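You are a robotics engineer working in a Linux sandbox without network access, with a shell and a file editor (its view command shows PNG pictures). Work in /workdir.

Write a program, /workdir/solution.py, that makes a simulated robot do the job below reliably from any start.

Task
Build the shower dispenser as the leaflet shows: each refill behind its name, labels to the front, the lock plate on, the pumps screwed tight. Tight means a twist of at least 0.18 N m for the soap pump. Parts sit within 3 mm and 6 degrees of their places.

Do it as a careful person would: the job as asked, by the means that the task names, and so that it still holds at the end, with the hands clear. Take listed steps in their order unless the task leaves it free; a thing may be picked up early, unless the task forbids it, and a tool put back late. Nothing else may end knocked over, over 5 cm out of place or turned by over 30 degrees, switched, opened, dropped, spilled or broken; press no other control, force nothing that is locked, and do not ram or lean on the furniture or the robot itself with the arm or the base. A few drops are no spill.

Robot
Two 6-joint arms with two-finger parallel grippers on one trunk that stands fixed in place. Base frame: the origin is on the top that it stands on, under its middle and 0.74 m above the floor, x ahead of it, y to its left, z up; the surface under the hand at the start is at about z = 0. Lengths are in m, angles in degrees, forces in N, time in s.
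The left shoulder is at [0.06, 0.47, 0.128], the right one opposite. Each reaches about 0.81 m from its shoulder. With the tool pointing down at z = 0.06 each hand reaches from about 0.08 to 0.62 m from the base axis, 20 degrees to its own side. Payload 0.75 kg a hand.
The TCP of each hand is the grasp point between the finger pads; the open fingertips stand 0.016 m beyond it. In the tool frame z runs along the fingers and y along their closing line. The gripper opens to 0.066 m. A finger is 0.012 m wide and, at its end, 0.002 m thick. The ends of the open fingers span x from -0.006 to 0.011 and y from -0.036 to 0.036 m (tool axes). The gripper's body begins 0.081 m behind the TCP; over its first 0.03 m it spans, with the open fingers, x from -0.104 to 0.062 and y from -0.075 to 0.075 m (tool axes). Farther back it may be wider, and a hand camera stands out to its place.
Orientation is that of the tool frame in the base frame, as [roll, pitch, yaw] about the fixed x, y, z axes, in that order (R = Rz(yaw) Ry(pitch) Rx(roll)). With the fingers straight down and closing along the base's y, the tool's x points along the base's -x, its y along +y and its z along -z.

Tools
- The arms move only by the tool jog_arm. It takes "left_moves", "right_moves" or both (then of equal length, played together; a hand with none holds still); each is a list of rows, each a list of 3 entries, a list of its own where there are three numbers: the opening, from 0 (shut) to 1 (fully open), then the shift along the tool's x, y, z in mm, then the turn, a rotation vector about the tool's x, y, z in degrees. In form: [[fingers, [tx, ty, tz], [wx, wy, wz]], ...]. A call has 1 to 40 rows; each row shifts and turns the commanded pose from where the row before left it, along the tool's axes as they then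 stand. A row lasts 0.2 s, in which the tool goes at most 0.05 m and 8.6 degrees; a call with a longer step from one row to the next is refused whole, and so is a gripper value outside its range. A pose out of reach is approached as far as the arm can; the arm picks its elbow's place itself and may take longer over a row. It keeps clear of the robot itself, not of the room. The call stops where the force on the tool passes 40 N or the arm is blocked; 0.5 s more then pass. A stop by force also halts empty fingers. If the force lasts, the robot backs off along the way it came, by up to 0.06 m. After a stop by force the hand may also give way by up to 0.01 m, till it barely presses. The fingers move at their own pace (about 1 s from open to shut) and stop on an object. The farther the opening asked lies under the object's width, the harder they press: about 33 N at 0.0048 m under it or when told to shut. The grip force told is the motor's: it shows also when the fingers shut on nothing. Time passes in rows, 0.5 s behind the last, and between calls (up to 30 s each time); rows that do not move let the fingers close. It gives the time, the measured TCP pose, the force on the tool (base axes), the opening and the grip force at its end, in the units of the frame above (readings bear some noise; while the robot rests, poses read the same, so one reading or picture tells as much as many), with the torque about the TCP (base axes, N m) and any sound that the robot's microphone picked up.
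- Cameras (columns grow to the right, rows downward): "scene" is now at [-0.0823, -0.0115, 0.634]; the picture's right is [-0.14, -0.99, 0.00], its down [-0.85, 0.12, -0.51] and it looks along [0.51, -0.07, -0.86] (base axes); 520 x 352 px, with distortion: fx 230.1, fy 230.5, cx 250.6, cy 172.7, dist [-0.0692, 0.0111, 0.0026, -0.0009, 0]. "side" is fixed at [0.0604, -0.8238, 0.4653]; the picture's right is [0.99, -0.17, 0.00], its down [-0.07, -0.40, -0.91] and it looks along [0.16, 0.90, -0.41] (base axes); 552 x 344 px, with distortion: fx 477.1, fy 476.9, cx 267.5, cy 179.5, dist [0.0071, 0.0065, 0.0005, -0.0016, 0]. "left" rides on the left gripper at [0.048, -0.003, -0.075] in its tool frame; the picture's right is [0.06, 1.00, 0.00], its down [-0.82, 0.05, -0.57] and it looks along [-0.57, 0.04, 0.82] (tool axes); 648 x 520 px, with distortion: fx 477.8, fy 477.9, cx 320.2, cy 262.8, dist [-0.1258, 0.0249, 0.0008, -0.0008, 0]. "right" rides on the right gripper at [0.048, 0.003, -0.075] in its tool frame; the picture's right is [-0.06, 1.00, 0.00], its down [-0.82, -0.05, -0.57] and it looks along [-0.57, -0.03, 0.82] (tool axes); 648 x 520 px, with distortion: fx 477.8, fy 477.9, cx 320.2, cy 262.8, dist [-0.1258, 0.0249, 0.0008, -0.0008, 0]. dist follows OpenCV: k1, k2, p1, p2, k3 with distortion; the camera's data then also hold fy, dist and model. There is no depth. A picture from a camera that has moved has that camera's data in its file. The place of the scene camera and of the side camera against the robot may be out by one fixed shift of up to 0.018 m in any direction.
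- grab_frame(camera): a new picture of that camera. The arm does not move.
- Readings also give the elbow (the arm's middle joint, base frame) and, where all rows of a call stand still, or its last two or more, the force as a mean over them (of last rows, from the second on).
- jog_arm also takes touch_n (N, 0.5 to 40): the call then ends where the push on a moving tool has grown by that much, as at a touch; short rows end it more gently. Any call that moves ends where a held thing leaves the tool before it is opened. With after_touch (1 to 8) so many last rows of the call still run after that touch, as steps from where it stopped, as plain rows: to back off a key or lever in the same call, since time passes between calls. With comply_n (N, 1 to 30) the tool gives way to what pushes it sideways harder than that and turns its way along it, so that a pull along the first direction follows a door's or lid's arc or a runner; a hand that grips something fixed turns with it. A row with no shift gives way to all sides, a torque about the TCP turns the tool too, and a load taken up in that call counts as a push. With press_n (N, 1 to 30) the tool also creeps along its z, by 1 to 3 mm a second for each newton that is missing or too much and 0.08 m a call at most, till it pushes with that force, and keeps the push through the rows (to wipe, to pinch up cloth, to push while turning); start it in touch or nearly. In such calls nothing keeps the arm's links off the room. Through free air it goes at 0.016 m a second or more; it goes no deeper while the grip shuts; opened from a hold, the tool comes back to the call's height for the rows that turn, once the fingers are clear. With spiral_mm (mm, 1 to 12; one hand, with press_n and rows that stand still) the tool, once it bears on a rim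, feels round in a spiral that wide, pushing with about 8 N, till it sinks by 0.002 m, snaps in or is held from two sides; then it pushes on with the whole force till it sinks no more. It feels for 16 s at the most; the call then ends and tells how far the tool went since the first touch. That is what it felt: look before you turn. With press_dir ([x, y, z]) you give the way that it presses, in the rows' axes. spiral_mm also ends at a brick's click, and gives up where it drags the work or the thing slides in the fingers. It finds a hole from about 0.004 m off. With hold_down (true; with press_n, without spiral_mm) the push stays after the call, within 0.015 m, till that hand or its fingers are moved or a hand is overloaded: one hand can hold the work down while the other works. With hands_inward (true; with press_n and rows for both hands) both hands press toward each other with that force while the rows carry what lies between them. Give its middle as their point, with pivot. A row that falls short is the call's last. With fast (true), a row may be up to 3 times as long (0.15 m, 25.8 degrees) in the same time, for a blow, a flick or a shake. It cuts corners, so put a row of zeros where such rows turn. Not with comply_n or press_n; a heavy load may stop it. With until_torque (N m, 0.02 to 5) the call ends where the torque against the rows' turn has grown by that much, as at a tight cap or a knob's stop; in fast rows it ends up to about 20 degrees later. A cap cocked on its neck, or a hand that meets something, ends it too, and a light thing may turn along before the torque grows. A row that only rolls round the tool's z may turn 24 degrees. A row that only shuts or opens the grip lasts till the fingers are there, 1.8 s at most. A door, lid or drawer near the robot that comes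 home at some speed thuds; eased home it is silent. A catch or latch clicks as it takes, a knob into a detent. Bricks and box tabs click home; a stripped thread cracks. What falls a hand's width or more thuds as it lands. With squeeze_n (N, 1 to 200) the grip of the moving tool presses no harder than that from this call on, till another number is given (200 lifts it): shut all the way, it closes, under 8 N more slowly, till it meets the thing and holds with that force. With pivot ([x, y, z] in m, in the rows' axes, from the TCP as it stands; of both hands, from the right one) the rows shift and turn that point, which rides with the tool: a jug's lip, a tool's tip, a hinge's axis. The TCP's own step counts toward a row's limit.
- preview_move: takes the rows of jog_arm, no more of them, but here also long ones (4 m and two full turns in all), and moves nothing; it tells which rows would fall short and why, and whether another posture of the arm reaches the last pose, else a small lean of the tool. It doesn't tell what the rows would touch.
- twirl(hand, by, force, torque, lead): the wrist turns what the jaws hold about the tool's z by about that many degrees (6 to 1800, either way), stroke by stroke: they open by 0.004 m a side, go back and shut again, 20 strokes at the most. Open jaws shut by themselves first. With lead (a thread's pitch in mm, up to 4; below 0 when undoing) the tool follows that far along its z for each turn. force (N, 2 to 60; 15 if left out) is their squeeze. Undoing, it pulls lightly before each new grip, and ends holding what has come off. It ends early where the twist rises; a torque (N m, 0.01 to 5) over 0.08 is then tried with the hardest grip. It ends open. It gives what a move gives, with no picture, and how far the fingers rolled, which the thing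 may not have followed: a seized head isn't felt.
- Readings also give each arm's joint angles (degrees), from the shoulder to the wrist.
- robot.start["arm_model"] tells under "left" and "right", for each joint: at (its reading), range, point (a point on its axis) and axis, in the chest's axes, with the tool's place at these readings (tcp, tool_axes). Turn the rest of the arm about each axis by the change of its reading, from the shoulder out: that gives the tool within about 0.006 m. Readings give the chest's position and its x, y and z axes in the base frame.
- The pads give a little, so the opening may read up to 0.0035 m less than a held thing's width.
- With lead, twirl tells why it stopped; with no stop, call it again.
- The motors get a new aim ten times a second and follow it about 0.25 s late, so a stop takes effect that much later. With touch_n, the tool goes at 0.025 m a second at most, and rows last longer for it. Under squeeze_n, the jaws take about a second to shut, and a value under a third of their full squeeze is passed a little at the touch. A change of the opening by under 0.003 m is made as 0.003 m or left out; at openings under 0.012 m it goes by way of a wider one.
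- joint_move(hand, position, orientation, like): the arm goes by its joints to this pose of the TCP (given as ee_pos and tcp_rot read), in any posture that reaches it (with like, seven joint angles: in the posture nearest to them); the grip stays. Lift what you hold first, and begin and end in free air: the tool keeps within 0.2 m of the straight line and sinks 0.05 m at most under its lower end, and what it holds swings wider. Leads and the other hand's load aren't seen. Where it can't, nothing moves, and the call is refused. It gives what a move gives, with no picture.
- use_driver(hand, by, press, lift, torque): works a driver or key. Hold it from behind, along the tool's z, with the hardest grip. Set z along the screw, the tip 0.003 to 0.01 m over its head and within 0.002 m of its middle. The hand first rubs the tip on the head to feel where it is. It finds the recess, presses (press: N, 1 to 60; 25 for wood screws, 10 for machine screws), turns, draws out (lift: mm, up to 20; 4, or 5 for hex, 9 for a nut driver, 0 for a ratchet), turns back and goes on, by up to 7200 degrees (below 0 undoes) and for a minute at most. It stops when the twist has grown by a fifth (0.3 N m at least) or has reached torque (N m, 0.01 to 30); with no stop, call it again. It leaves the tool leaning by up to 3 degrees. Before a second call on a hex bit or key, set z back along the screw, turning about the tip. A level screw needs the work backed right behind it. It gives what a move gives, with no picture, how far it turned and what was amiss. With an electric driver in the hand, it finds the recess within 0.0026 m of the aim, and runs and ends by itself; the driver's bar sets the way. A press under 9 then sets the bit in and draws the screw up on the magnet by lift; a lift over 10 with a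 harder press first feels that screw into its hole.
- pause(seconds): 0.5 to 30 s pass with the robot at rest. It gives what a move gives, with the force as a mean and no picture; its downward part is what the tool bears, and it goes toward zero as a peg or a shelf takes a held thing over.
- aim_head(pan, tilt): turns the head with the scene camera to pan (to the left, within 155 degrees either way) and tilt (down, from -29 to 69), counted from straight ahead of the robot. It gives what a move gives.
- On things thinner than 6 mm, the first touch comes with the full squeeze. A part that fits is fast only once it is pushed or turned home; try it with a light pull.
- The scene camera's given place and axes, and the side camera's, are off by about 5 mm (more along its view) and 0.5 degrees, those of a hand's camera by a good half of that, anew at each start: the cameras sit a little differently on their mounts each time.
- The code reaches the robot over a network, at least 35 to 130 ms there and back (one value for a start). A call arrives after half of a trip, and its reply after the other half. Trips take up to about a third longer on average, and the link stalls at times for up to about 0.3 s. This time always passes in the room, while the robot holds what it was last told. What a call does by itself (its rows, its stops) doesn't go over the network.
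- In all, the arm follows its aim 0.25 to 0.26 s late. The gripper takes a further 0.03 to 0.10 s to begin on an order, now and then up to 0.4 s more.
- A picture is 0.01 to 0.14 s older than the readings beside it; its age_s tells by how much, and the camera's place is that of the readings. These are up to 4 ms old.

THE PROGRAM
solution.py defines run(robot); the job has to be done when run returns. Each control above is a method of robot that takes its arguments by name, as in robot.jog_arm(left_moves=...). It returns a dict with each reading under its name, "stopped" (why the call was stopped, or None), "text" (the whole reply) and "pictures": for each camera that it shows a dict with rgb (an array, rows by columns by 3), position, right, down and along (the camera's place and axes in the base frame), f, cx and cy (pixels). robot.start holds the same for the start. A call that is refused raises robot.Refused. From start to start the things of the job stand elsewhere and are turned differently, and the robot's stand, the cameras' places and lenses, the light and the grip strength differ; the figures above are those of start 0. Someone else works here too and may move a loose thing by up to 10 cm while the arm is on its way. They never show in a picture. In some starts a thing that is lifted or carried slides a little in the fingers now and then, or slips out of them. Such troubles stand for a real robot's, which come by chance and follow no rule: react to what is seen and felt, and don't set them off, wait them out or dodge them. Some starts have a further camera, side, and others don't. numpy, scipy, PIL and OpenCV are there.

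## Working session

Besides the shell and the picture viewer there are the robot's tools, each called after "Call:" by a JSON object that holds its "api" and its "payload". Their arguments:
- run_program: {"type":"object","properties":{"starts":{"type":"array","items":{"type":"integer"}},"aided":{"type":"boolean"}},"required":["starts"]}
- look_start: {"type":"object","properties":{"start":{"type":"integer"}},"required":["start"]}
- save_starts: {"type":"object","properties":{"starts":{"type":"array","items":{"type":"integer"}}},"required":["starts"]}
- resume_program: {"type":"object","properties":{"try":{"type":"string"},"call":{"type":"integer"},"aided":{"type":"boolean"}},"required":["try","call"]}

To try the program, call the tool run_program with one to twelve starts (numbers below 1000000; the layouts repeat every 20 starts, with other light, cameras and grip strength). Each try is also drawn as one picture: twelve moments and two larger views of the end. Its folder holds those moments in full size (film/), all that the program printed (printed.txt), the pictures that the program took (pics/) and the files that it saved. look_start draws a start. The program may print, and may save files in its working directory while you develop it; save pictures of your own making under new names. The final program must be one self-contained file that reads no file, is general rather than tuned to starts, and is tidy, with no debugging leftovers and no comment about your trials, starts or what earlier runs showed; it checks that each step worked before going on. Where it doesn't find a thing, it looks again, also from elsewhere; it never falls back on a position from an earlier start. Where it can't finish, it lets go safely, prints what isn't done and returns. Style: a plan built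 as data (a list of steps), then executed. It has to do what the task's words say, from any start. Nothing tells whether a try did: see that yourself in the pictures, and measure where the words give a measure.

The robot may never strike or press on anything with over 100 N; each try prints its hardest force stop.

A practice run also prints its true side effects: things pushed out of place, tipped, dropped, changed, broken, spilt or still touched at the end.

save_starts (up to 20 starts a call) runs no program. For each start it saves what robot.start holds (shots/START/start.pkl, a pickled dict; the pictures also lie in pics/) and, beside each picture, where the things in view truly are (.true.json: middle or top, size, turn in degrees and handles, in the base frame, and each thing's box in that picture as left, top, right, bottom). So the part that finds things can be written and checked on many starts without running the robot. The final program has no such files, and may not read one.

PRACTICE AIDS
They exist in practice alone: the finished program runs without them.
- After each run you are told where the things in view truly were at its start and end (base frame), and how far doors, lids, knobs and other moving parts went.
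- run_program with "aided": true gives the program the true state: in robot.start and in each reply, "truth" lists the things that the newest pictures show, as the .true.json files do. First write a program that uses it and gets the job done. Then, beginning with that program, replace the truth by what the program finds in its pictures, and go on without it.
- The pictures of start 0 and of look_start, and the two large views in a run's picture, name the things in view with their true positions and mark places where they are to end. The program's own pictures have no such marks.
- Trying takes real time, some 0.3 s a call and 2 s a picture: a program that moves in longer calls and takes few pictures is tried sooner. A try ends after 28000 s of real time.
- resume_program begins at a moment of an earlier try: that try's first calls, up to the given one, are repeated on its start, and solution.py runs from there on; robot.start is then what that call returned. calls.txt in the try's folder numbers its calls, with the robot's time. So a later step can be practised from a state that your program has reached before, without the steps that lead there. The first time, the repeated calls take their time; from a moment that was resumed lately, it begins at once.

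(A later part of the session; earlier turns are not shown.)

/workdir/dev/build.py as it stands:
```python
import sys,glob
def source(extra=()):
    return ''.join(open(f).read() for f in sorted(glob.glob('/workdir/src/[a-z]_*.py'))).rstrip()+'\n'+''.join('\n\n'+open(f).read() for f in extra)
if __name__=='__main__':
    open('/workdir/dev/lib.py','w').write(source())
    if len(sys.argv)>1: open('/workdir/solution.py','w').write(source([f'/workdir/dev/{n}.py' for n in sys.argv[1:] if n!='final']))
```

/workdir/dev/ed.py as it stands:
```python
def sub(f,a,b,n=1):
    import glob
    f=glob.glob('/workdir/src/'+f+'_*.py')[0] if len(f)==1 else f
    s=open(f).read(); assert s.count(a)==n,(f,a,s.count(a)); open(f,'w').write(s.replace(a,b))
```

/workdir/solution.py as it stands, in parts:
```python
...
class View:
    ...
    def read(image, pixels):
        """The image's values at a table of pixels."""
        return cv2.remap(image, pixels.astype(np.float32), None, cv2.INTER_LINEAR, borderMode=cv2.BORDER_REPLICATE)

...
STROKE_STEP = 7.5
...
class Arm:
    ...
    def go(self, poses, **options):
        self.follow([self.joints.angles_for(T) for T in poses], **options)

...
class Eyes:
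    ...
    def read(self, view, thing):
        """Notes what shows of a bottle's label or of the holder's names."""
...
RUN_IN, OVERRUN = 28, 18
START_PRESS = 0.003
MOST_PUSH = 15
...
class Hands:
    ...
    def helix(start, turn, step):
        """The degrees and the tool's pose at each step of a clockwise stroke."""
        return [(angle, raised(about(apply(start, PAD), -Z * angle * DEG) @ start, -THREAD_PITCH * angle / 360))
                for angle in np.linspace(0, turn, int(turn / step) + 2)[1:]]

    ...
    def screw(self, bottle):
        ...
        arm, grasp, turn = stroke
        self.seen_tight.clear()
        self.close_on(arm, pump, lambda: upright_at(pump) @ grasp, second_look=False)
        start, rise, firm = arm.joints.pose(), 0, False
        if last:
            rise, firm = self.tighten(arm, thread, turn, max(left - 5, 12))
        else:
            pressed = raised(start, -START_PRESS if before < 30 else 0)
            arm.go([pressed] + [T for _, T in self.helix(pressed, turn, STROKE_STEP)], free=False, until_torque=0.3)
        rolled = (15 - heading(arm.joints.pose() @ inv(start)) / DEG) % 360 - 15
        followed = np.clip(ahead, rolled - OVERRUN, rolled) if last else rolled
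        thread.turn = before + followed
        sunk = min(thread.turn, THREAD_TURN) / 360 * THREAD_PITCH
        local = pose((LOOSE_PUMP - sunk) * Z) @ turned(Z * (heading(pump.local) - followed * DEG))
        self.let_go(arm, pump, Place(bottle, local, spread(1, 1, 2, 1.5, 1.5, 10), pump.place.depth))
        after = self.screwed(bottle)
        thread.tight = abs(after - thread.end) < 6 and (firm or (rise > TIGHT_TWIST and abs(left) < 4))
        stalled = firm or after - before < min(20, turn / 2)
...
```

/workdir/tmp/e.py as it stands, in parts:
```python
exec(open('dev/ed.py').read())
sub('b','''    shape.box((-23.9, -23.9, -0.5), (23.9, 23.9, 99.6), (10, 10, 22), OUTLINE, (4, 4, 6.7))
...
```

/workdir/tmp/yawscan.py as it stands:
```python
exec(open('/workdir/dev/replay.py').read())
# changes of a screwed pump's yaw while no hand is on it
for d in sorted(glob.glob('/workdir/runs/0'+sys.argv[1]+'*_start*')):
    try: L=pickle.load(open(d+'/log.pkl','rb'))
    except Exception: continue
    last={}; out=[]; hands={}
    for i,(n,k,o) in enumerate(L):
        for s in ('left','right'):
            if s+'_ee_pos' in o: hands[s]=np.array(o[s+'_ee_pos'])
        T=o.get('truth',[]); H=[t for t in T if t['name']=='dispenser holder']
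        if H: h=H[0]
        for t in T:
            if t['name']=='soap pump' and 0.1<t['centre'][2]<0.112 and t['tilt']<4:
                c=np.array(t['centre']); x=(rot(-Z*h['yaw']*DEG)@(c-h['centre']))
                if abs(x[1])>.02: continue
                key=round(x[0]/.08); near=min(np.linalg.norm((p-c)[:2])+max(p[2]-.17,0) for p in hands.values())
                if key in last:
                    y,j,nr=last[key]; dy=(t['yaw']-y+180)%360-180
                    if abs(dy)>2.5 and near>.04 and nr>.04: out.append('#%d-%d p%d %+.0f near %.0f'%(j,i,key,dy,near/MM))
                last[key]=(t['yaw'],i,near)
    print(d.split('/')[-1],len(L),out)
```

```bash
cd /workdir && export OMP_NUM_THREADS=1 OPENBLAS_NUM_THREADS=1 && cat > /tmp/e2.py <<'EOF'
exec(open('dev/ed.py').read())
sub('i','START_PRESS = 0.003','START_PRESS = 0.005')
sub('i','''            arm.go([pressed] + [T for _, T in self.helix(pressed, turn, STROKE_STEP)], free=False, until_torque=0.3)
''','''            poses = [pressed] * 3 + [T for _, T in self.helix(pressed, turn, STROKE_STEP)]
            arm.go(poses, free=False, until_torque=0.3)
''')
EOF
python /tmp/e2.py && python dev/build.py dbg spy && cp solution.py dev/old/029.py
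```

```text
(no output)
```

Call:
{"api": "run_program", "payload": {"starts": [151,145,154,159,4,8,15,13], "aided": true}}

```text
start 151: the program ran to its end; ended at 1083 s after 639 calls; force stops 0; side effects: none; picture: runs/029_start151/film.png
truly, at the start (base frame, m): dispenser holder middle [0.358, -0.05, 0.07], turned -90.0 degrees; shampoo refill middle [0.396, 0.265, 0.06], turned 11.0 degrees; conditioner refill middle [0.439, 0.371, 0.06], turned 145.0 degrees; body wash refill middle [0.232, 0.204, 0.06], turned -62.0 degrees; lock plate middle [0.211, -0.011, 0.019], turned -71.0 degrees; soap pump middle [0.282, -0.34, 0.07], turned 16.0 degrees; soap pump middle [0.344, -0.322, 0.07], turned 16.0 degrees; soap pump middle [0.407, -0.304, 0.07], turned 16.0 degrees; pump stand middle [0.342, -0.314, 0.037], turned -74.0 degrees; plate rest middle [0.211, -0.011, 0.008], turned -71.0 degrees; leaflet middle [0.61, 0.01, 0.133], turned -79.0 degrees
truly, at the end (base frame, m): dispenser holder middle [0.401, 0.042, 0.07], turned -85.0 degrees; shampoo refill middle [0.395, 0.122, 0.074], turned -87.0 degrees; conditioner refill middle [0.401, 0.043, 0.074], turned -87.0 degrees; body wash refill middle [0.407, -0.037, 0.074], turned -87.0 degrees; lock plate middle [0.401, 0.042, 0.117], turned 95.0 degrees; soap pump middle [0.401, -0.033, 0.104], turned -122.0 degrees; soap pump middle [0.394, 0.042, 0.104], turned -85.0 degrees; soap pump middle [0.388, 0.122, 0.104], turned -86.0 degrees; pump stand middle [0.342, -0.314, 0.037], turned -74.0 degrees
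The dispenser is built. END calls 640 cpu 157

start 145: the program ran to its end; ended at 857 s after 521 calls; force stops 0; side effects: none; picture: runs/029_start145/film.png
truly, at the start (base frame, m): dispenser holder middle [0.24, 0.003, 0.07], turned 72.0 degrees; shampoo refill middle [0.216, 0.25, 0.06], turned 0.0 degrees; conditioner refill middle [0.215, 0.331, 0.06], turned -75.0 degrees; body wash refill middle [0.014, 0.17, 0.06], turned -100.0 degrees; lock plate middle [0.101, 0.018, 0.019], turned -93.0 degrees; soap pump middle [0.08, -0.233, 0.07], turned 6.0 degrees; soap pump middle [0.143, -0.226, 0.07], turned 6.0 degrees; soap pump middle [0.209, -0.219, 0.07], turned 6.0 degrees; leaflet middle [0.467, 0.048, 0.133], turned -93.0 degrees; pump stand middle [0.143, -0.218, 0.037], turned -84.0 degrees; plate rest middle [0.101, 0.018, 0.008], turned -93.0 degrees
truly, at the end (base frame, m): dispenser holder middle [0.24, 0.003, 0.07], turned 72.0 degrees; shampoo refill middle [0.215, -0.072, 0.074], turned 72.0 degrees; conditioner refill middle [0.24, 0.003, 0.074], turned 70.0 degrees; body wash refill middle [0.266, 0.079, 0.074], turned 70.0 degrees; lock plate middle [0.241, 0.003, 0.117], turned -108.0 degrees; soap pump middle [0.272, 0.077, 0.104], turned 72.0 degrees; soap pump middle [0.246, -0.001, 0.104], turned 55.0 degrees; soap pump middle [0.221, -0.074, 0.104], turned 72.0 degrees; pump stand middle [0.143, -0.22, 0.037], turned -84.0 degrees; leaflet middle [0.467, 0.048, 0.133], turned -93.0 degrees
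The dispenser is built. END calls 522 cpu 122

start 154: the program ran to its end; ended at 1019 s after 623 calls; force stops 0; side effects: none; picture: runs/029_start154/film.png
truly, at the start (base frame, m): dispenser holder middle [0.378, -0.083, 0.07], turned -82.0 degrees; shampoo refill middle [0.388, 0.13, 0.06], turned -101.0 degrees; conditioner refill middle [0.256, 0.245, 0.06], turned -98.0 degrees; body wash refill middle [0.297, 0.143, 0.06], turned -66.0 degrees; lock plate middle [0.195, -0.073, 0.019], turned -72.0 degrees; soap pump middle [0.296, -0.356, 0.07], turned 22.0 degrees; soap pump middle [0.356, -0.332, 0.07], turned 22.0 degrees; soap pump middle [0.417, -0.306, 0.07], turned 22.0 degrees; pump stand middle [0.353, -0.324, 0.037], turned -68.0 degrees; plate rest middle [0.195, -0.073, 0.008], turned -72.0 degrees; leaflet middle [0.618, -0.073, 0.133], turned -101.0 degrees
truly, at the end (base frame, m): dispenser holder middle [0.378, -0.083, 0.07], turned -82.0 degrees; shampoo refill middle [0.367, -0.004, 0.074], turned -84.0 degrees; conditioner refill middle [0.378, -0.084, 0.074], turned -84.0 degrees; body wash refill middle [0.389, -0.162, 0.074], turned -82.0 degrees; lock plate middle [0.379, -0.084, 0.117], turned -82.0 degrees; soap pump middle [0.382, -0.163, 0.104], turned -82.0 degrees; soap pump middle [0.372, -0.085, 0.104], turned -81.0 degrees; soap pump middle [0.361, -0.003, 0.104], turned -99.0 degrees; pump stand middle [0.353, -0.324, 0.037], turned -68.0 degrees; plate rest middle [0.195, -0.073, 0.008], turned -72.0 degrees
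The dispenser is built. END calls 624 cpu 134

start 159: the program ran to its end; ended at 954 s after 577 calls; force stops 0; side effects: none; picture: runs/029_start159/film.png
truly, at the start (base frame, m): dispenser holder middle [0.376, -0.005, 0.07], turned 89.0 degrees; shampoo refill middle [0.368, 0.204, 0.06], turned 169.0 degrees; conditioner refill middle [0.32, 0.368, 0.06], turned -126.0 degrees; body wash refill middle [0.187, 0.263, 0.06], turned -72.0 degrees; lock plate middle [0.264, 0.005, 0.019], turned -83.0 degrees; soap pump middle [0.269, -0.262, 0.07], turned 10.0 degrees; soap pump middle [0.333, -0.25, 0.07], turned 10.0 degrees; soap pump middle [0.398, -0.239, 0.07], turned 10.0 degrees; pump stand middle [0.332, -0.242, 0.037], turned -80.0 degrees; plate rest middle [0.264, 0.005, 0.008], turned -83.0 degrees; leaflet middle [0.608, 0.002, 0.133], turned -91.0 degrees
truly, at the end (base frame, m): dispenser holder middle [0.376, -0.005, 0.07], turned 89.0 degrees; shampoo refill middle [0.375, -0.085, 0.074], turned 87.0 degrees; conditioner refill middle [0.376, -0.005, 0.074], turned 88.0 degrees; body wash refill middle [0.377, 0.075, 0.074], turned 88.0 degrees; lock plate middle [0.376, -0.005, 0.117], turned -91.0 degrees; soap pump middle [0.383, 0.073, 0.104], turned 71.0 degrees; soap pump middle [0.383, -0.005, 0.104], turned 90.0 degrees; soap pump middle [0.382, -0.085, 0.104], turned 89.0 degrees; pump stand middle [0.331, -0.244, 0.037], turned -80.0 degrees
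The dispenser is built. END calls 578 cpu 129

start 4: the program ran to its end; ended at 1049 s after 667 calls; force stops 0; side effects: none; picture: runs/029_start4/film.png
truly, at the start (base frame, m): dispenser holder middle [0.379, -0.006, 0.07], turned -104.0 degrees; shampoo refill middle [0.45, 0.247, 0.06], turned -105.0 degrees; conditioner refill middle [0.432, 0.339, 0.06], turned -106.0 degrees; body wash refill middle [0.242, 0.259, 0.06], turned 20.0 degrees; lock plate middle [0.194, 0.021, 0.019], turned -97.0 degrees; soap pump middle [0.246, -0.251, 0.07], turned -14.0 degrees; soap pump middle [0.309, -0.266, 0.07], turned -14.0 degrees; soap pump middle [0.373, -0.282, 0.07], turned -14.0 degrees; pump stand middle [0.311, -0.259, 0.037], turned -104.0 degrees; plate rest middle [0.194, 0.021, 0.008], turned -97.0 degrees; leaflet middle [0.613, 0.157, 0.133], turned -86.0 degrees
truly, at the end (base frame, m): dispenser holder middle [0.379, -0.006, 0.07], turned -104.0 degrees; shampoo refill middle [0.398, 0.072, 0.074], turned -106.0 degrees; conditioner refill middle [0.378, -0.005, 0.074], turned -104.0 degrees; body wash refill middle [0.359, -0.083, 0.074], turned -105.0 degrees; lock plate middle [0.379, -0.006, 0.117], turned 76.0 degrees; soap pump middle [0.392, 0.073, 0.104], turned -104.0 degrees; soap pump middle [0.352, -0.082, 0.104], turned -103.0 degrees; soap pump middle [0.372, -0.002, 0.104], turned -119.0 degrees; pump stand middle [0.309, -0.26, 0.037], turned -104.0 degrees; leaflet middle [0.613, 0.157, 0.133], turned -86.0 degrees
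The dispenser is built. END calls 668 cpu 139

start 8: the program ran to its end; ended at 977 s after 601 calls; force stops 0; side effects: none; picture: runs/029_start8/film.png
truly, at the start (base frame, m): dispenser holder middle [0.374, 0.03, 0.07], turned -95.0 degrees; shampoo refill middle [0.382, 0.249, 0.06], turned -89.0 degrees; conditioner refill middle [0.386, 0.406, 0.06], turned -32.0 degrees; body wash refill middle [0.296, 0.297, 0.06], turned 154.0 degrees; lock plate middle [0.215, 0.103, 0.019], turned -76.0 degrees; soap pump middle [0.323, -0.236, 0.07], turned -3.0 degrees; soap pump middle [0.387, -0.239, 0.07], turned -3.0 degrees; soap pump middle [0.453, -0.243, 0.07], turned -3.0 degrees; pump stand middle [0.388, -0.231, 0.037], turned -93.0 degrees; plate rest middle [0.215, 0.103, 0.008], turned -76.0 degrees; leaflet middle [0.599, 0.159, 0.133], turned -80.0 degrees
truly, at the end (base frame, m): dispenser holder middle [0.374, 0.03, 0.07], turned -95.0 degrees; shampoo refill middle [0.38, 0.11, 0.074], turned -97.0 degrees; conditioner refill middle [0.374, 0.03, 0.074], turned -96.0 degrees; body wash refill middle [0.367, -0.05, 0.074], turned -95.0 degrees; lock plate middle [0.374, 0.03, 0.117], turned 85.0 degrees; soap pump middle [0.374, 0.11, 0.104], turned -95.0 degrees; soap pump middle [0.36, -0.05, 0.104], turned -94.0 degrees; soap pump middle [0.368, 0.034, 0.104], turned -127.0 degrees; pump stand middle [0.387, -0.232, 0.037], turned -93.0 degrees; leaflet middle [0.599, 0.159, 0.133], turned -80.0 degrees; plate rest middle [0.215, 0.103, 0.008], turned -76.0 degrees
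The dispenser is built. END calls 602 cpu 130

start 15: the program ran to its end; ended at 930 s after 538 calls; force stops 0; side effects: none; picture: runs/029_start15/film.png
truly, at the start (base frame, m): dispenser holder middle [0.289, 0.044, 0.07], turned 87.0 degrees; shampoo refill middle [0.333, 0.27, 0.06], turned -84.0 degrees; conditioner refill middle [0.325, 0.349, 0.06], turned -22.0 degrees; body wash refill middle [0.133, 0.232, 0.06], turned -66.0 degrees; lock plate middle [0.159, -0.037, 0.019], turned -105.0 degrees; soap pump middle [0.165, -0.291, 0.07], turned 17.0 degrees; soap pump middle [0.227, -0.272, 0.07], turned 17.0 degrees; soap pump middle [0.354, -0.354, 0.013], turned 144.0 degrees; leaflet middle [0.551, 0.099, 0.133], turned -96.0 degrees; plate rest middle [0.159, -0.037, 0.008], turned -105.0 degrees; pump stand middle [0.225, -0.263, 0.037], turned -73.0 degrees
truly, at the end (base frame, m): dispenser holder middle [0.289, 0.044, 0.07], turned 87.0 degrees; shampoo refill middle [0.285, -0.036, 0.074], turned 85.0 degrees; conditioner refill middle [0.289, 0.044, 0.074], turned 85.0 degrees; body wash refill middle [0.293, 0.124, 0.074], turned 85.0 degrees; lock plate middle [0.289, 0.043, 0.117], turned -93.0 degrees; soap pump middle [0.3, 0.123, 0.104], turned 87.0 degrees; soap pump middle [0.295, 0.042, 0.104], turned 72.0 degrees; soap pump middle [0.292, -0.036, 0.104], turned 87.0 degrees; pump stand middle [0.225, -0.265, 0.037], turned -73.0 degrees; leaflet middle [0.551, 0.099, 0.133], turned -96.0 degrees
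The dispenser is built. END calls 539 cpu 132

start 13: the program ran to its end; ended at 1023 s after 667 calls; force stops 0; side effects: none; picture: runs/029_start13/film.png
truly, at the start (base frame, m): dispenser holder middle [0.404, -0.056, 0.07], turned 82.0 degrees; shampoo refill middle [0.462, 0.152, 0.06], turned -147.0 degrees; conditioner refill middle [0.374, 0.221, 0.06], turned -8.0 degrees; body wash refill middle [0.239, 0.174, 0.06], turned -70.0 degrees; lock plate middle [0.221, -0.031, 0.019], turned -90.0 degrees; soap pump middle [0.201, -0.28, 0.07], turned -37.0 degrees; soap pump middle [0.252, -0.319, 0.07], turned -37.0 degrees; soap pump middle [0.305, -0.358, 0.07], turned -37.0 degrees; pump stand middle [0.258, -0.313, 0.037], turned -127.0 degrees; plate rest middle [0.221, -0.031, 0.008], turned -90.0 degrees; leaflet middle [0.612, 0.061, 0.133], turned -89.0 degrees
truly, at the end (base frame, m): dispenser holder middle [0.404, -0.056, 0.07], turned 82.0 degrees; shampoo refill middle [0.393, -0.135, 0.074], turned 80.0 degrees; conditioner refill middle [0.404, -0.055, 0.074], turned 81.0 degrees; body wash refill middle [0.415, 0.023, 0.074], turned 81.0 degrees; lock plate middle [0.404, -0.056, 0.117], turned 82.0 degrees; soap pump middle [0.422, 0.02, 0.104], turned 67.0 degrees; soap pump middle [0.399, -0.136, 0.104], turned 81.0 degrees; soap pump middle [0.41, -0.058, 0.104], turned 65.0 degrees; pump stand middle [0.256, -0.314, 0.037], turned -127.0 degrees
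The dispenser is built. END calls 668 cpu 152
```

```bash
cd /workdir && export OMP_NUM_THREADS=1 OPENBLAS_NUM_THREADS=1 && python dev/sm.py 029 && python tmp/yawscan.py 29; python tmp/late.py | grep 029_
```

```text
== 029_start13

#49 sham-l0 >None 1 
#80 sham-l50 >hold v2.0 P 1 
#122 cond-l30 >hold v1.2 P 0 
#166 body-l10 >hold v0.9 P -0 
#220 lock-r10 >hold v1.2 P -1 
#262 pump-r30 >body v1.7 2 l142 l306 l461 l521 l664 l698 l742(0.08..0.47,max0.47) l745(0.48..0.64,max0.69)T 
#441 pump-r20 >cond v1.2 1 r323 r643 r699 r743(0.09..0.57,max0.57) r746(0.62..0.62,max0.80)T 
#569 pump-r0 >sham v0.6 1 r321 r644 r700 r728(0.08..0.53,max0.53)T !#662   REVIEW sham -0.2 sd 0.6 True! !#664   REVIEW body 0.3 sd 0.6 True! !#666   REVIEW cond -0.8 sd 0.5 True! !The dispenser is built.! !END calls 668 cpu 152!
low: 
== 029_start145

#45 sham-l10 >hold v0.4 -0 
#77 cond-l10 >hold v0.4 -0 
#113 body-l0 >hold v0.9 P -0 
#157 lock-l30 >hold v1.3 P 1 
#200 pump-r30 >body v1.4 3 l240 l561 l700 l728(0.09..0.49,max0.49)T 
#304 pump-r10 >cond v1.3 1 r300 r622 r701 r743(0.06..0.48,max0.48) r745(0.44..0.50,max0.59)T 
#424 pump-r0 >sham v0.5 1 r301 r623 r700 r727(0.09..0.51,max0.51)T !#516   REVIEW sham 0.1 sd 0.6 True! !#518   REVIEW body -0.5 sd 0.7 True! !#520   REVIEW cond -0.6 sd 0.5 True! !The dispenser is built.! !END calls 522 cpu 122!
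low: #99holde0.46
== 029_start15

#44 sham-l10 >hold v0.5 -0 
#83 cond-l0 >hold v0.5 -0 
#120 body-l10 >hold v0.9 P -0 
#168 lock-l0 >hold v0.7 -3 
#205 pump-r40 >body v1.8 2 l255 l575 l700 l728(0.09..0.48,max0.48)T 
#308 pump-r20 >cond v0.9 1 l261 l583 l699 l742(0.06..0.52,max0.52) l743(0.46..0.57,max0.57)T 
#431 pump-r60 >sham v0.6 0 r315 r636 r700 r728(0.08..0.44,max0.44)T !#533   REVIEW sham -0.2 sd 0.6 True! !#535   REVIEW body -0.1 sd 0.7 True! !#537   REVIEW cond -0.3 sd 0.5 True! !The dispenser is built.! !END calls 539 cpu 132!
low: 
== 029_start151

#39 body-r50 D:holder 0.57 !put the body wash behind its name: the holder has been moved! D:holder 0.81 
#52 body-l20 >hold !put the body wash behind its name: the body wash is not where it was! >hold !#71 SLID body wash [-0.35  0.48  9.79] 14! D:holder 0.73 !put the body wash behind its name: the holder has been moved! D:holder 0.80 >hold v2.5 P 23 P !#106 SLID body wash [0.08 0.02 3.07] 2! 24 P 24 P 1 
#164 cond-l0 !#175 SLID conditioner [ 0.11 -1.34 23.16] 1! >hold v0.4 1 
#193 sham-l0 >hold v0.4 1 
#229 lock-l10 >hold !#247 SLID lock plate [-0.07 -0.21  4.66] 1! v2.0 P -1 
#268 pump-r50 >sham v0.7 3 l264 l594 l700 l729(0.12..0.62,max0.62)T 
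#384 pump-r30 >cond !#402 SLID pump [-0.13  0.32  2.86] 3! v1.4 2 l263 l584 l700 l728(0.09..0.50,max0.50)T 
#485 pump-r20 >body !#502 SLID pump [-0.15  0.21  0.45] 4! v0.9 1 r320 r641 r699 r746(0.07..0.13,max0.15) r762(0.16..0.50,max0.50) r763(0.53..0.53,max0.72)T !#634   REVIEW sham 0.5 sd 0.9 True! !#636   REVIEW body 0.1 sd 0.8 True! !#638   REVIEW cond -0.3 sd 0.7 True! !The dispenser is built.! !END calls 640 cpu 157!
low: #64body0.29
== 029_start154

#37 body-l0 >None -0 
#65 body-r20 >hold v1.1 P 1 
#112 cond-l30 >hold v0.9 P 0 
#163 sham-l10 >hold v0.7 0 
#206 lock-r0 >hold v1.2 P -1 
#245 pump-r20 >sham v0.9 1 r171 l327 l492 l649 l700 r743(0.09..0.43,max0.43) r744(0.44..0.54,max0.71)T 
#411 pump-r10 >cond v1.4 1 r314 r636 r699 r727(0.11..0.50,max0.50)T 
#515 pump-r0 >body v0.8 -0 r323 r644 r700 r727(0.11..0.44,max0.44)T !#618   REVIEW sham 0.7 sd 0.6 True! !#620   REVIEW body 1.2 sd 0.7 True! !#622   REVIEW cond -0.0 sd 0.6 True! !The dispenser is built.! !END calls 624 cpu 134!
low: 
== 029_start159

#44 sham-l30 >hold v0.5 -0 
#85 cond-l10 >hold v0.4 22 P -0 
#137 body-l10 >hold v0.6 -0 
#180 lock-l10 >hold v0.7 -2 
#213 pump-r40 >body v1.7 2 l255 l584 l700 l744(0.08..0.49,max0.49) l747(0.57..0.65,max0.71)T 
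#336 pump-r20 >cond v0.9 -0 l150 l308 l463 r607 r700 r728(0.05..0.45,max0.45)T 
#471 pump-r10 >sham v0.9 1 r323 r644 r700 r729(0.09..0.45,max0.45)T !#572   REVIEW sham 0.3 sd 0.6 True! !#574   REVIEW body -0.5 sd 0.6 True! !#576   REVIEW cond 0.1 sd 0.6 True! !The dispenser is built.! !END calls 578 cpu 129!
low: 
== 029_start4

#37 body-l30 >hold v0.6 2 
#78 cond-l10 >hold v0.4 23 P 0 
#134 sham-l0 >hold v1.3 P -1 
#178 lock-l10 >hold v1.3 P -0 
#217 pump-r0 >pump v0.6 -4 !#253 SLID pump [ 0.42 -0.26 -5.34] 2! 
#256 pump-r50 >sham v0.6 1 l242 l565 l699 l729(0.10..0.51,max0.51)T 
#374 pump-r30 >cond v1.2 1 r150 l306 l470 l627 l700 l739(0.08..0.28,max0.28) l742(0.34..0.34,max0.59) l742(0.41..0.41,max0.61)T 
#560 pump-r10 >body v0.9 -1 r314 r634 r699 r728(0.07..0.42,max0.42)T !#662   REVIEW sham -0.9 sd 0.6 True! !#664   REVIEW body -0.4 sd 0.7 True! !#666   REVIEW cond 0.2 sd 0.6 True! !The dispenser is built.! !END calls 668 cpu 139!
low: 
== 029_start8

#39 body-l20 >hold v0.6 -0 
#82 cond-l0 >hold v0.4 0 
#115 sham-l0 >hold v1.2 P -0 
#162 lock-l0 >hold v1.2 P -2 
#202 pump-r0 >pump v0.6 1 
#238 pump-r60 >sham v0.7 1 l258 l580 l699 l728(0.10..0.45,max0.45)T 
#345 pump-r30 >cond v1.3 2 l255 l577 l699 l746(0.05..0.13,max0.18) l758(0.14..0.45,max0.45) l760(0.42..0.42,max0.67)T 
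#486 pump-r10 >body v0.6 1 r323 r653 r700 r727(0.13..0.50,max0.50)T !#596   REVIEW sham -0.4 sd 0.6 True! !#598   REVIEW body 0.4 sd 0.7 True! !#600   REVIEW cond 0.3 sd 0.6 True! !The dispenser is built.! !END calls 602 cpu 130!
low: 
029_start13 668 []
029_start145 522 []
029_start15 539 []
029_start151 640 []
029_start154 624 []
029_start159 578 []
029_start4 668 []
029_start8 602 []
-1 029_start145 466 r 110 t0 off0.6 y8 110 t0 off0.6 y8 110 t0 off0.6 y8 F 2.8 1.9 30.0 lean 2
-1 029_start154 460 r 110 t0 off0.8 y9 110 t0 off0.8 y9 110 t0 off0.8 y9 F 0.4 5.5 32.9 lean 3
-1 029_start154 563 r 110 t0 off0.8 y7 110 t0 off0.8 y7 110 t0 off0.8 y7 F 0.6 1.7 32.9 lean 3
-1 029_start8 534 r 110 t0 off0.8 y8 110 t0 off0.8 y8 110 t0 off0.8 y8 F 1.6 5.2 26.2 lean 5
0 029_start13 612 r 110 t0 off0.5 y8 110 t0 off0.5 y8 110 t0 off0.5 y8 F 2.9 7.4 32.9 lean 3
0 029_start145 255 l 110 t0 off0.5 y7 110 t0 off0.5 y7 110 t0 off1.0 y7 F 2.7 3.1 30.5 lean 3
0 029_start15 259 l 110 t0 off0.8 y8 110 t0 off0.8 y8 110 t0 off0.8 y8 F -0.3 3.0 26.6 lean 5
0 029_start15 484 r 110 t0 off0.7 y8 110 t0 off0.7 y8 110 t0 off0.8 y8 F -0.8 5.9 26.1 lean 1
0 029_start151 436 l 110 t0 off0.6 y8 110 t0 off0.6 y8 110 t0 off0.9 y8 F 3.8 3.1 33.1 lean 2
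0 029_start159 390 l 110 t0 off0.6 y9 110 t0 off0.6 y9 110 t0 off0.6 y9 F 0.4 0.9 31.8 lean 21
0 029_start4 610 r 110 t0 off0.6 y8 110 t0 off0.6 y8 110 t0 off0.6 y8 F 1.4 0.6 23.6 lean 3
0 029_start8 293 l 110 t0 off0.8 y8 110 t0 off0.8 y8 110 t0 off0.6 y8 F 3.9 5.9 26.5 lean 5
1 029_start151 334 l 110 t0 off0.6 y8 110 t0 off0.6 y8 110 t0 off0.6 y8 F 6.4 0.9 32.9 lean 2
1 029_start159 520 r 110 t0 off0.6 y8 110 t0 off0.6 y8 110 t0 off0.6 y8 F 1.3 1.1 31.9 lean 2
1 029_start4 314 l 110 t0 off1.0 y7 110 t0 off1.0 y7 110 t0 off0.6 y7 F 3.3 1.6 24.6 lean 4
14 029_start4 421 r 110 t0 off0.9 y8 110 t0 off0.9 y8 110 t0 off0.9 y8 F -0.4 -0.5 23.8 lean 18
15 029_start15 359 l 110 t0 off0.6 y9 110 t0 off0.6 y9 110 t0 off0.6 y9 F -0.3 2.4 26.1 lean 5
16 029_start154 296 r 110 t0 off0.3 y9 110 t0 off0.3 y9 111 t0 off0.8 y9 F 0.0 -0.6 33.0 lean 32
17 029_start13 323 l 110 t0 off0.5 y9 110 t0 off0.5 y9 110 t1 off0.5 y9 F 0.8 2.7 33.0 lean 11
17 029_start145 353 r 110 t0 off0.6 y8 110 t0 off0.6 y8 110 t0 off0.6 y8 F 0.2 1.2 30.2 lean 2
18 029_start13 491 r 110 t0 off0.5 y8 110 t0 off0.5 y8 110 t0 off0.5 y8 F 0.2 4.9 33.2 lean 3
19 029_start159 267 l 110 t0 off0.6 y9 110 t0 off0.6 y9 110 t0 off0.6 y9 F -0.8 1.2 32.2 lean 2
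32 029_start8 399 l 110 t0 off0.8 y8 110 t0 off0.8 y8 111 t0 off0.8 y8 F 1.4 1.0 25.4 lean 5
35 029_start151 536 r 110 t0 off0.9 y8 110 t0 off0.9 y8 110 t0 off0.9 y8 F 2.8 -4.7 33.3 lean 1
```

```bash
cd /workdir && cat > /tmp/e3.py <<'EOF'
exec(open('dev/ed.py').read())
sub('i','START_PRESS = 0.005','START_PRESS = 0.003')
sub('i','''            poses = [pressed] * 3 + [T for _, T in self.helix(pressed, turn, STROKE_STEP)]
            arm.go(poses, free=False, until_torque=0.3)
''','''            arm.go([pressed] + [T for _, T in self.helix(pressed, turn, STROKE_STEP)], free=False, until_torque=0.3)
''')
EOF
python /tmp/e3.py; cat src/b_shapes.py; ls runs/029_start8 | head -20 | grep -v '^v'; head -5 runs/029_start8/calls.txt
```

```text
# ---------------------------------------------------------------- shapes of the things (mm)

OUTLINE, CREASE, MARK = range(3)
ANY = np.zeros(3)
DARK = -unit([1, 1, 1])
CREAM = unit([1, 0.45, -0.2])


class Shape:
    """Edge samples to match in pictures, and solids that hide things and are to be avoided.

    An edge sample has a place, a direction, the normals of its two faces, a rounding radius
    and a tint: the way in which the colour inside the edge differs from the one outside.
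    """

    def __init__(self, tint):
        self.tint, self.table, self.boxes, self.cylinders = tint, np.zeros((0, 18)), [], []

    def edge(self, points, along, normal_a, normal_b, kind, radius=0, tint=None, weight=1):
        columns = (points * MM, along, normal_a, normal_b, self.tint if tint is None else tint,
                   (kind, radius * MM, weight))
        self.table = np.r_[self.table, np.hstack([np.broadcast_to(c, points.shape) for c in columns])]

    def line(self, a, b, normal_a, normal_b, kind, count, **more):
        a, b = np.array(a, float), np.array(b, float)
        shares = (np.arange(count)[:, None] + 0.5) / max(count, 1)
        self.edge(a + shares * (b - a), unit(b - a), normal_a, normal_b, kind, **more)

    def ring(self, centre, size, kind, count, slopes=(np.pi / 2, 0), **more):
        """A level ring between two faces whose normals rise by these slopes."""
        angles = (np.arange(count) + 0.5) * 2 * np.pi / count
        out = np.c_[np.cos(angles), np.sin(angles), np.zeros(count)]
        normals = (np.cos(slope) * out + np.sin(slope) * Z for slope in slopes)
        self.edge(centre + size * out, np.cross(Z, out), *normals, kind, **more)

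    def patch(self, centre, u, v, normal, counts, **more):
        for (a, b), count, sign in ((s, n, k) for s, n in zip(((u, v), (v, u)), counts) for k in (-1, 1)):
            middle = centre + sign * b
            self.line(middle - 0.9 * a, middle + 0.9 * a, normal, sign * unit(b), MARK, count, **more)

    def rod(self, x, radius, bottom, top, count, trim=(1, 1), **more):
        self.cylinders.append(np.array([x, radius, bottom, top]) * MM)
        for a, b in ((X, Y), (Y, -X), (-X, -Y), (-Y, X)):
            self.line((x, 0, bottom + trim[0]), (x, 0, top - trim[1]), a, b, OUTLINE, count, radius=radius, **more)

    def lathe(self, profile, count, top=OUTLINE):
        """A turned body; its profile of radii and heights runs from the bottom up."""
        slopes = [-np.pi / 2]
        for (r0, z0), (r1, z1) in itertools.pairwise(profile):
            self.rod(0, min(r0, r1), z0, z1, 6 * (r0 == r1))
            slopes.append(np.arctan2(r0 - r1, z1 - z0))
        for (radius, z), pair in zip(profile, itertools.pairwise(slopes + [np.pi / 2])):
            self.ring((0, 0, z), radius, top if z == profile[-1][1] else OUTLINE, count, pair)

    def box(self, low, high, counts=(0, 0, 0), kind=CREASE, radii=(0, 0, 0), trim=0, underside=True, **more):
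        low, high, axes = np.array(low, float), np.array(high, float), np.eye(3)
        self.boxes.append((low * MM, high * MM, max(radii) * MM))
        for i, sj, sk in itertools.product(range(3), (-1, 1), (-1, 1)):
            j, k = (i + 1) % 3, (i + 2) % 3
            normal_a, normal_b = sj * axes[j], sk * axes[k]
            if underside or normal_a[2] + normal_b[2] >= 0:
                middle = (low + high) / 2 + (normal_a + normal_b) * ((high - low) / 2 - radii[i])
                half = axes[i] * ((high - low)[i] / 2 - max(trim, radii[j], radii[k]))
                self.line(middle - half, middle + half, normal_a, normal_b, kind, counts[i], radius=radii[i], **more)

    def edges(self, eye):
        """Edge points as seen from eye, with their outward direction and whether they show."""
        centre, along, normal_a, normal_b, tint = np.hsplit(self.table[:, :15], 5)
        kind, radius, weight = self.table[:, 15:].T
        across = eye - centre - dot(eye - centre, along)[:, None] * along
        out = np.cross(along, unit(across))
        out *= np.where(dot(out, normal_a + normal_b) < 0, -1, 1)[:, None]
        sine = np.minimum(radius / np.maximum(np.linalg.norm(across, axis=1), 1e-6), 0.9)[:, None]
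        out = out * np.sqrt(1 - sine ** 2) + unit(across) * sine
        points = centre + radius[:, None] * out
        sight = unit(eye - points)
        face_a, face_b = dot(sight, normal_a), dot(sight, normal_b)
        outline, mark = face_a * face_b < 0, kind == MARK
        shows = np.select([kind == OUTLINE, mark], [outline, face_a > 0.15], np.maximum(face_a, face_b) > 0.03)
        off_surface = np.where(mark[:, None], normal_a, np.where(outline[:, None], out, normal_a + normal_b))
        plain = outline | mark
        return {"points": points, "along": along, "out": np.where(mark[:, None], normal_b, out),
                "probe": points + 1.2 * MM * off_surface, "tint": tint * plain[:, None],
                "weight": weight * np.where(plain, 1, 0.5), "shows": shows & (abs(dot(sight, along)) < 0.98)}

    def hides(self, points, eye):
        """Which points have a solid between them and the eye."""
        ray = eye - points + 1e-9
        hidden = np.zeros(len(points), bool)
        for low, high, radius in self.boxes:
            inset = 0.3 * radius * (X + Y)
            a, b = (low + inset - points) / ray, (high - inset - points) / ray
            hidden |= np.maximum(np.minimum(a, b).max(1), 0) < np.minimum(np.maximum(a, b).min(1), 1)
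        for x, radius, bottom, top in self.cylinders:
            start, flat = points[:, :2] - (x, 0), ray[:, :2]
            square = dot(flat, flat)
            middle = -dot(start, flat) / square
            half = np.sqrt(np.maximum(middle ** 2 - (dot(start, start) - radius ** 2) / square, 0))
            a, b = (bottom - points[:, 2]) / ray[:, 2], (top - points[:, 2]) / ray[:, 2]
            hidden |= (np.maximum(np.maximum(middle - half, np.minimum(a, b)), 0)
                       < np.minimum(np.minimum(middle + half, np.maximum(a, b)), 1))
        return hidden

    def bounds(self):
        """The lowest and the highest corner of each solid."""
        return np.array([box[:2] for box in self.boxes]
                        + [((x - r, -r, bottom), (x + r, r, top)) for x, r, bottom, top in self.cylinders])

    def corners(self):
        return np.array([list(itertools.product(*bounds.T)) for bounds in self.bounds()])

    def centre(self):
        bounds = self.bounds()
        return (bounds.min((0, 1)) + bounds.max((0, 1))) / 2

    def near(self, points, margin):
        """Which points lie within a margin of the box round all solids."""
        bounds = self.bounds()
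        return ((points > bounds.min((0, 1)) - margin) & (points < bounds.max((0, 1)) + margin)).all(-1)

    def distance(self, points):
        """Signed distance of points from the solids."""
        gaps = [(abs(points - (low + high) / 2) - (high - low) / 2 + radius, radius)
                for low, high, radius in self.boxes]
        gaps += [(np.c_[np.hypot(points[:, 0] - x, points[:, 1]) - radius,
                        abs(points[:, 2] - (bottom + top) / 2) - (top - bottom) / 2], 0)
                 for x, radius, bottom, top in self.cylinders]
        return np.min([np.linalg.norm(np.maximum(gap, 0), axis=1) + np.minimum(gap.max(1), 0) - radius
                       for gap, radius in gaps], axis=0)


PITCH = 80
POCKETS = (-PITCH, 0, PITCH)
POST = 128
POCKET_FLOOR = 14
POST_SHOULDER = 113.6
NECK_TOP = 119
SPOUT_BOX = ((-4.35, -28.5, 108.1), (4.35, -9, 114.9))
STAND_HOLES = (-65, 0, 65)
SIGN = {"height": 20.75, "out": 42, "half": (28, 9), "least": 0.3}
LABEL = {"height": 63.6, "out": 23.9, "half": (13, 20), "least": 1}
REFILLS = {
    "shampoo": {"tint": unit([1, -0.1, -0.8]), "hue": (0.77, 0.21)},
    "body wash": {"tint": unit([-0.6, 0.45, -0.7]), "hue": (0.18, 0.57)},
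    "conditioner": {"tint": CREAM, "hue": (0.4, 0.34)},
}


def refill_of_hue(hue):
    return min(REFILLS, key=lambda name: np.linalg.norm(hue - REFILLS[name]["hue"]))


def holder_shape(sides=(), filled=()):
    """The holder, with its name signs on the given sides along y and the rims of its empty pockets."""
    shape = Shape(DARK)
    shape.box((-144.7, -42, 3), (144.7, 42, 39.75), (50, 16, 6), trim=3)
    shape.boxes[0][1][2] = 38.2 * MM
    for x in POCKETS:
        if x not in filled:
            shape.patch((x, 0, 38.2), 24.65 * X, 24.65 * Y, Z, (8, 8))
        for side in sides:
            shape.patch((x, side * SIGN["out"], SIGN["height"]), 35 * X, 12.8 * Z, side * Y, (8, 3), tint=ANY)
    for x in (-POST, POST):
        shape.rod(x, 6.95, 39.75, POST_SHOULDER, 12, trim=(10, 2), tint=ANY)
        shape.rod(x, 4, POST_SHOULDER, 137, 5, trim=(2, 1), tint=ANY)
        shape.ring((x, 0, POST_SHOULDER), 6.95, CREASE, 12, tint=ANY, weight=0.5)
    return shape


def bottle_shape(tint=ANY):
    shape = Shape(tint)
    shape.box((-23.9, -23.9, 0), (23.9, 23.9, 98), (0, 0, 22), OUTLINE, (0, 0, 6.5), trim=4)
    for out in (X, Y, -X, -Y):
        ends = 17 * np.outer((-1, 1), np.cross(Z, out))
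        shape.line(*(ends + 23.9 * out), -Z, out, OUTLINE, 10)
        shape.line(*(ends + 18.9 * out + 95.2 * Z), Z, out, OUTLINE, 10, radius=5)
        shape.line(*(ends + 22.6 * out + 98.75 * Z), unit(out + 0.6 * Z), Z, MARK, 8, tint=ANY, weight=0.5)
    shape.rod(0, 10.5, 98, NECK_TOP - 1, 5, trim=(5, 1), tint=ANY, weight=0.5)
    shape.ring((0, 0, NECK_TOP), 10.5, OUTLINE, 24, tint=ANY, weight=0.5)
    shape.ring((0, 0, NECK_TOP - 1.1), 7.45, MARK, 20, (125 * DEG, 0), tint=DARK)
    return shape


def plate_shape(tint=ANY):
    shape = Shape(tint)
    shape.box((-139.6, -20.85, 0), (139.6, 20.85, 6), (50, 8, 0), trim=2, underside=False)
    for xs, size, count in ((POCKETS, 13.35, 24), ((-POST, POST), 5.6, 12)):
        for x in xs:
            shape.ring((x, 0, 6), size, MARK, count, tint=-tint)
    return shape


def pump_shape(tint=ANY):
    shape = Shape(tint)
    shape.lathe([(15.3, 74.8), (15.3, 92.2), (12.9, 94.2)], 32, top=CREASE)
    shape.rod(0, 4.5, 94.2, 103.1, 0)
    shape.lathe([(8.9, 103.1), (10.4, 105.2), (10.4, 113.9), (8.9, 116)], 24)
    shape.box(*SPOUT_BOX, (3, 7, 2), OUTLINE, (1.7, 1.7, 1.7))
    shape.rod(0, 2.7, 0, 74.8, 14, trim=(2, 12), tint=-tint)
    shape.ring((0, 0, 0), 2.7, OUTLINE, 8, (-np.pi / 2, 0), tint=-tint)
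    return shape


def stand_shape():
    shape = Shape(CREAM)
    shape.box((-21.75, -84.8, 7), (21.75, 84.8, 74), (8, 24, 8), trim=3, underside=False, weight=0.5)
    shape.box((-45, -90, 0), (45, 90, 7), (18, 40, 0), OUTLINE, trim=8)
    return shape


def leaflet_shape():
    """The leaflet's board; the room behind it counts as solid."""
    shape = Shape(CREAM)
    shape.box((-210, 0, 0), (210, 3, 303), (40, 0, 30), OUTLINE, trim=5)
    shape.boxes[0][1][1] = 120 * MM
    return shape


def finger_shape(opening):
    """The outline of both fingers, in the tool's frame."""
    shape = Shape(DARK)
    for sign in (-1, 1):
        for a, b, out, count in (((8, -0.05, 15.85), (0.5, -0.13, 15.7), -Y, 8),
                                 ((8.8, 2.67, 13.8), (13.52, 13.21, -10), X, 16),
                                 ((-3.54, 0.43, 10), (-18.14, 4.53, -30), -Y, 16)):
            a, b, out = (v * (1, sign, 1) for v in (a + opening / MM / 2 * Y, b + opening / MM / 2 * Y, out))
            shape.line(a, b, unit(X - Z), out, MARK, count)
    return shape


FINGER_HULLS = MM * np.array([
    [(9, 0, 16), (8.4, 2, 16), (-1, 0, 16), (20, 27, -42), (-24, 6, -46), (-24, 45, -46)],
    [(19, 4, -33), (19, 60, -33), (-10, 4, -30), (-24, 6, -46), (-24, 60, -46), (10, 60, -50)]])


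def plain_shape(boxes=(), rods=()):
    shape = Shape(ANY)
    for low, high in boxes:
        shape.box(low, high)
    for x, radius, bottom, top in rods:
        shape.rod(x, radius, bottom, top, 0)
    return shape


ARM_BASE = plain_shape([((-190, -50, 0), (0, 50, 60))], [(0, 95, 0, 45), (0, 55, 45, 170)])
PLATE_REST = plain_shape([((-51, -34, -16), (-39, 34, -1)), ((39, -34, -16), (51, 34, -1)),
                          ((-39, -6, -16), (39, 6, -8))])
SPOUT = plain_shape([SPOUT_BOX])
FIXTURES = {
    "mast": ((0, 0, 0), plain_shape(rods=[(0, 50, 0, 110), (-25, 40, 110, 250), (-65, 42, 250, 400)])),
    "left base": (SHOULDER["left"] * (1, 1, 0), ARM_BASE),
    "right base": (SHOULDER["right"] * (1, 1, 0), ARM_BASE),
}
WALLS = {
    "left wall": ((0, 0.59, 0), plain_shape([((-500, 0, 0), (900, 300, 900))])),
    "right wall": ((0, -0.61, 0), plain_shape([((-500, -300, 0), (900, 0, 900))])),
    "back wall": ((0.63, 0, 0), plain_shape([((0, -900, 0), (300, 900, 900))])),
}


def balls_in_box(low, high, radius):
    """Balls (x, y, z, radius; m) that fill a box given in mm."""
    ticks = [np.linspace(a + radius, b - radius, int(np.ceil((b - a - 2 * radius) / (1.5 * radius))) + 1)
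             if b - a > 2 * radius else [(a + b) / 2] for a, b in zip(low, high)]
    return MM * np.array([(*point, radius) for point in itertools.product(*ticks)])


def one_finger():
    balls = []
    for z in (15, 10, 5, 0, -6, -13, -21, -30, -40, -52, -66):
        share = min((16 - z) / 58, 1)
        inner, outer = 6 * share, 2 + 27 * share
        radius = max((outer - inner) / 2, 1.5)
        balls.append(balls_in_box((-1 - 26 * share, inner, z), (9 + 11 * share, outer, z), radius))
    return np.vstack(balls)


def finger_balls(opening):
    balls = FINGER_BALLS + (0, opening / 2, 0, 0)
    return np.r_[balls, balls * (1, -1, 1, 1)]


FINGER_BALLS = one_finger()
HAND_BALLS = np.vstack([balls_in_box((-26, -77, -112), (18, 77, -76), 18),
                        balls_in_box((15, -14, -98), (62, 14, -70), 14),
                        balls_in_box((-36, -28, -225), (26, 28, -105), 29),
                        balls_in_box((-108, -24, -142), (-30, 24, -97), 20)]) + (0, 0, 0, 7 * MM)
CARRIED_BALLS = {
    "bottle": np.r_[balls_in_box((-24.5, -24.5, 0), (24.5, 24.5, 100), 10), [[0, 0, 0.11, 0.011]]],
    "plate": balls_in_box((-141, -22, -1), (141, 22, 7), 5),
    "pump": np.r_[balls_in_box((-3, -3, 0), (3, 3, 78), 3), balls_in_box((-15, -15, 75), (15, 15, 116), 10),
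                  balls_in_box((-4, -30, 108), (4, -9, 116), 4)],
}


calls.txt
film
film.png
log.pkl
pics
printed.txt
solution.py
spy.txt
1 1.2 s jog_arm
2 3.6 s jog_arm
3 4.6 s jog_arm
4 5.8 s jog_arm
5 10.0 s jog_arm
```

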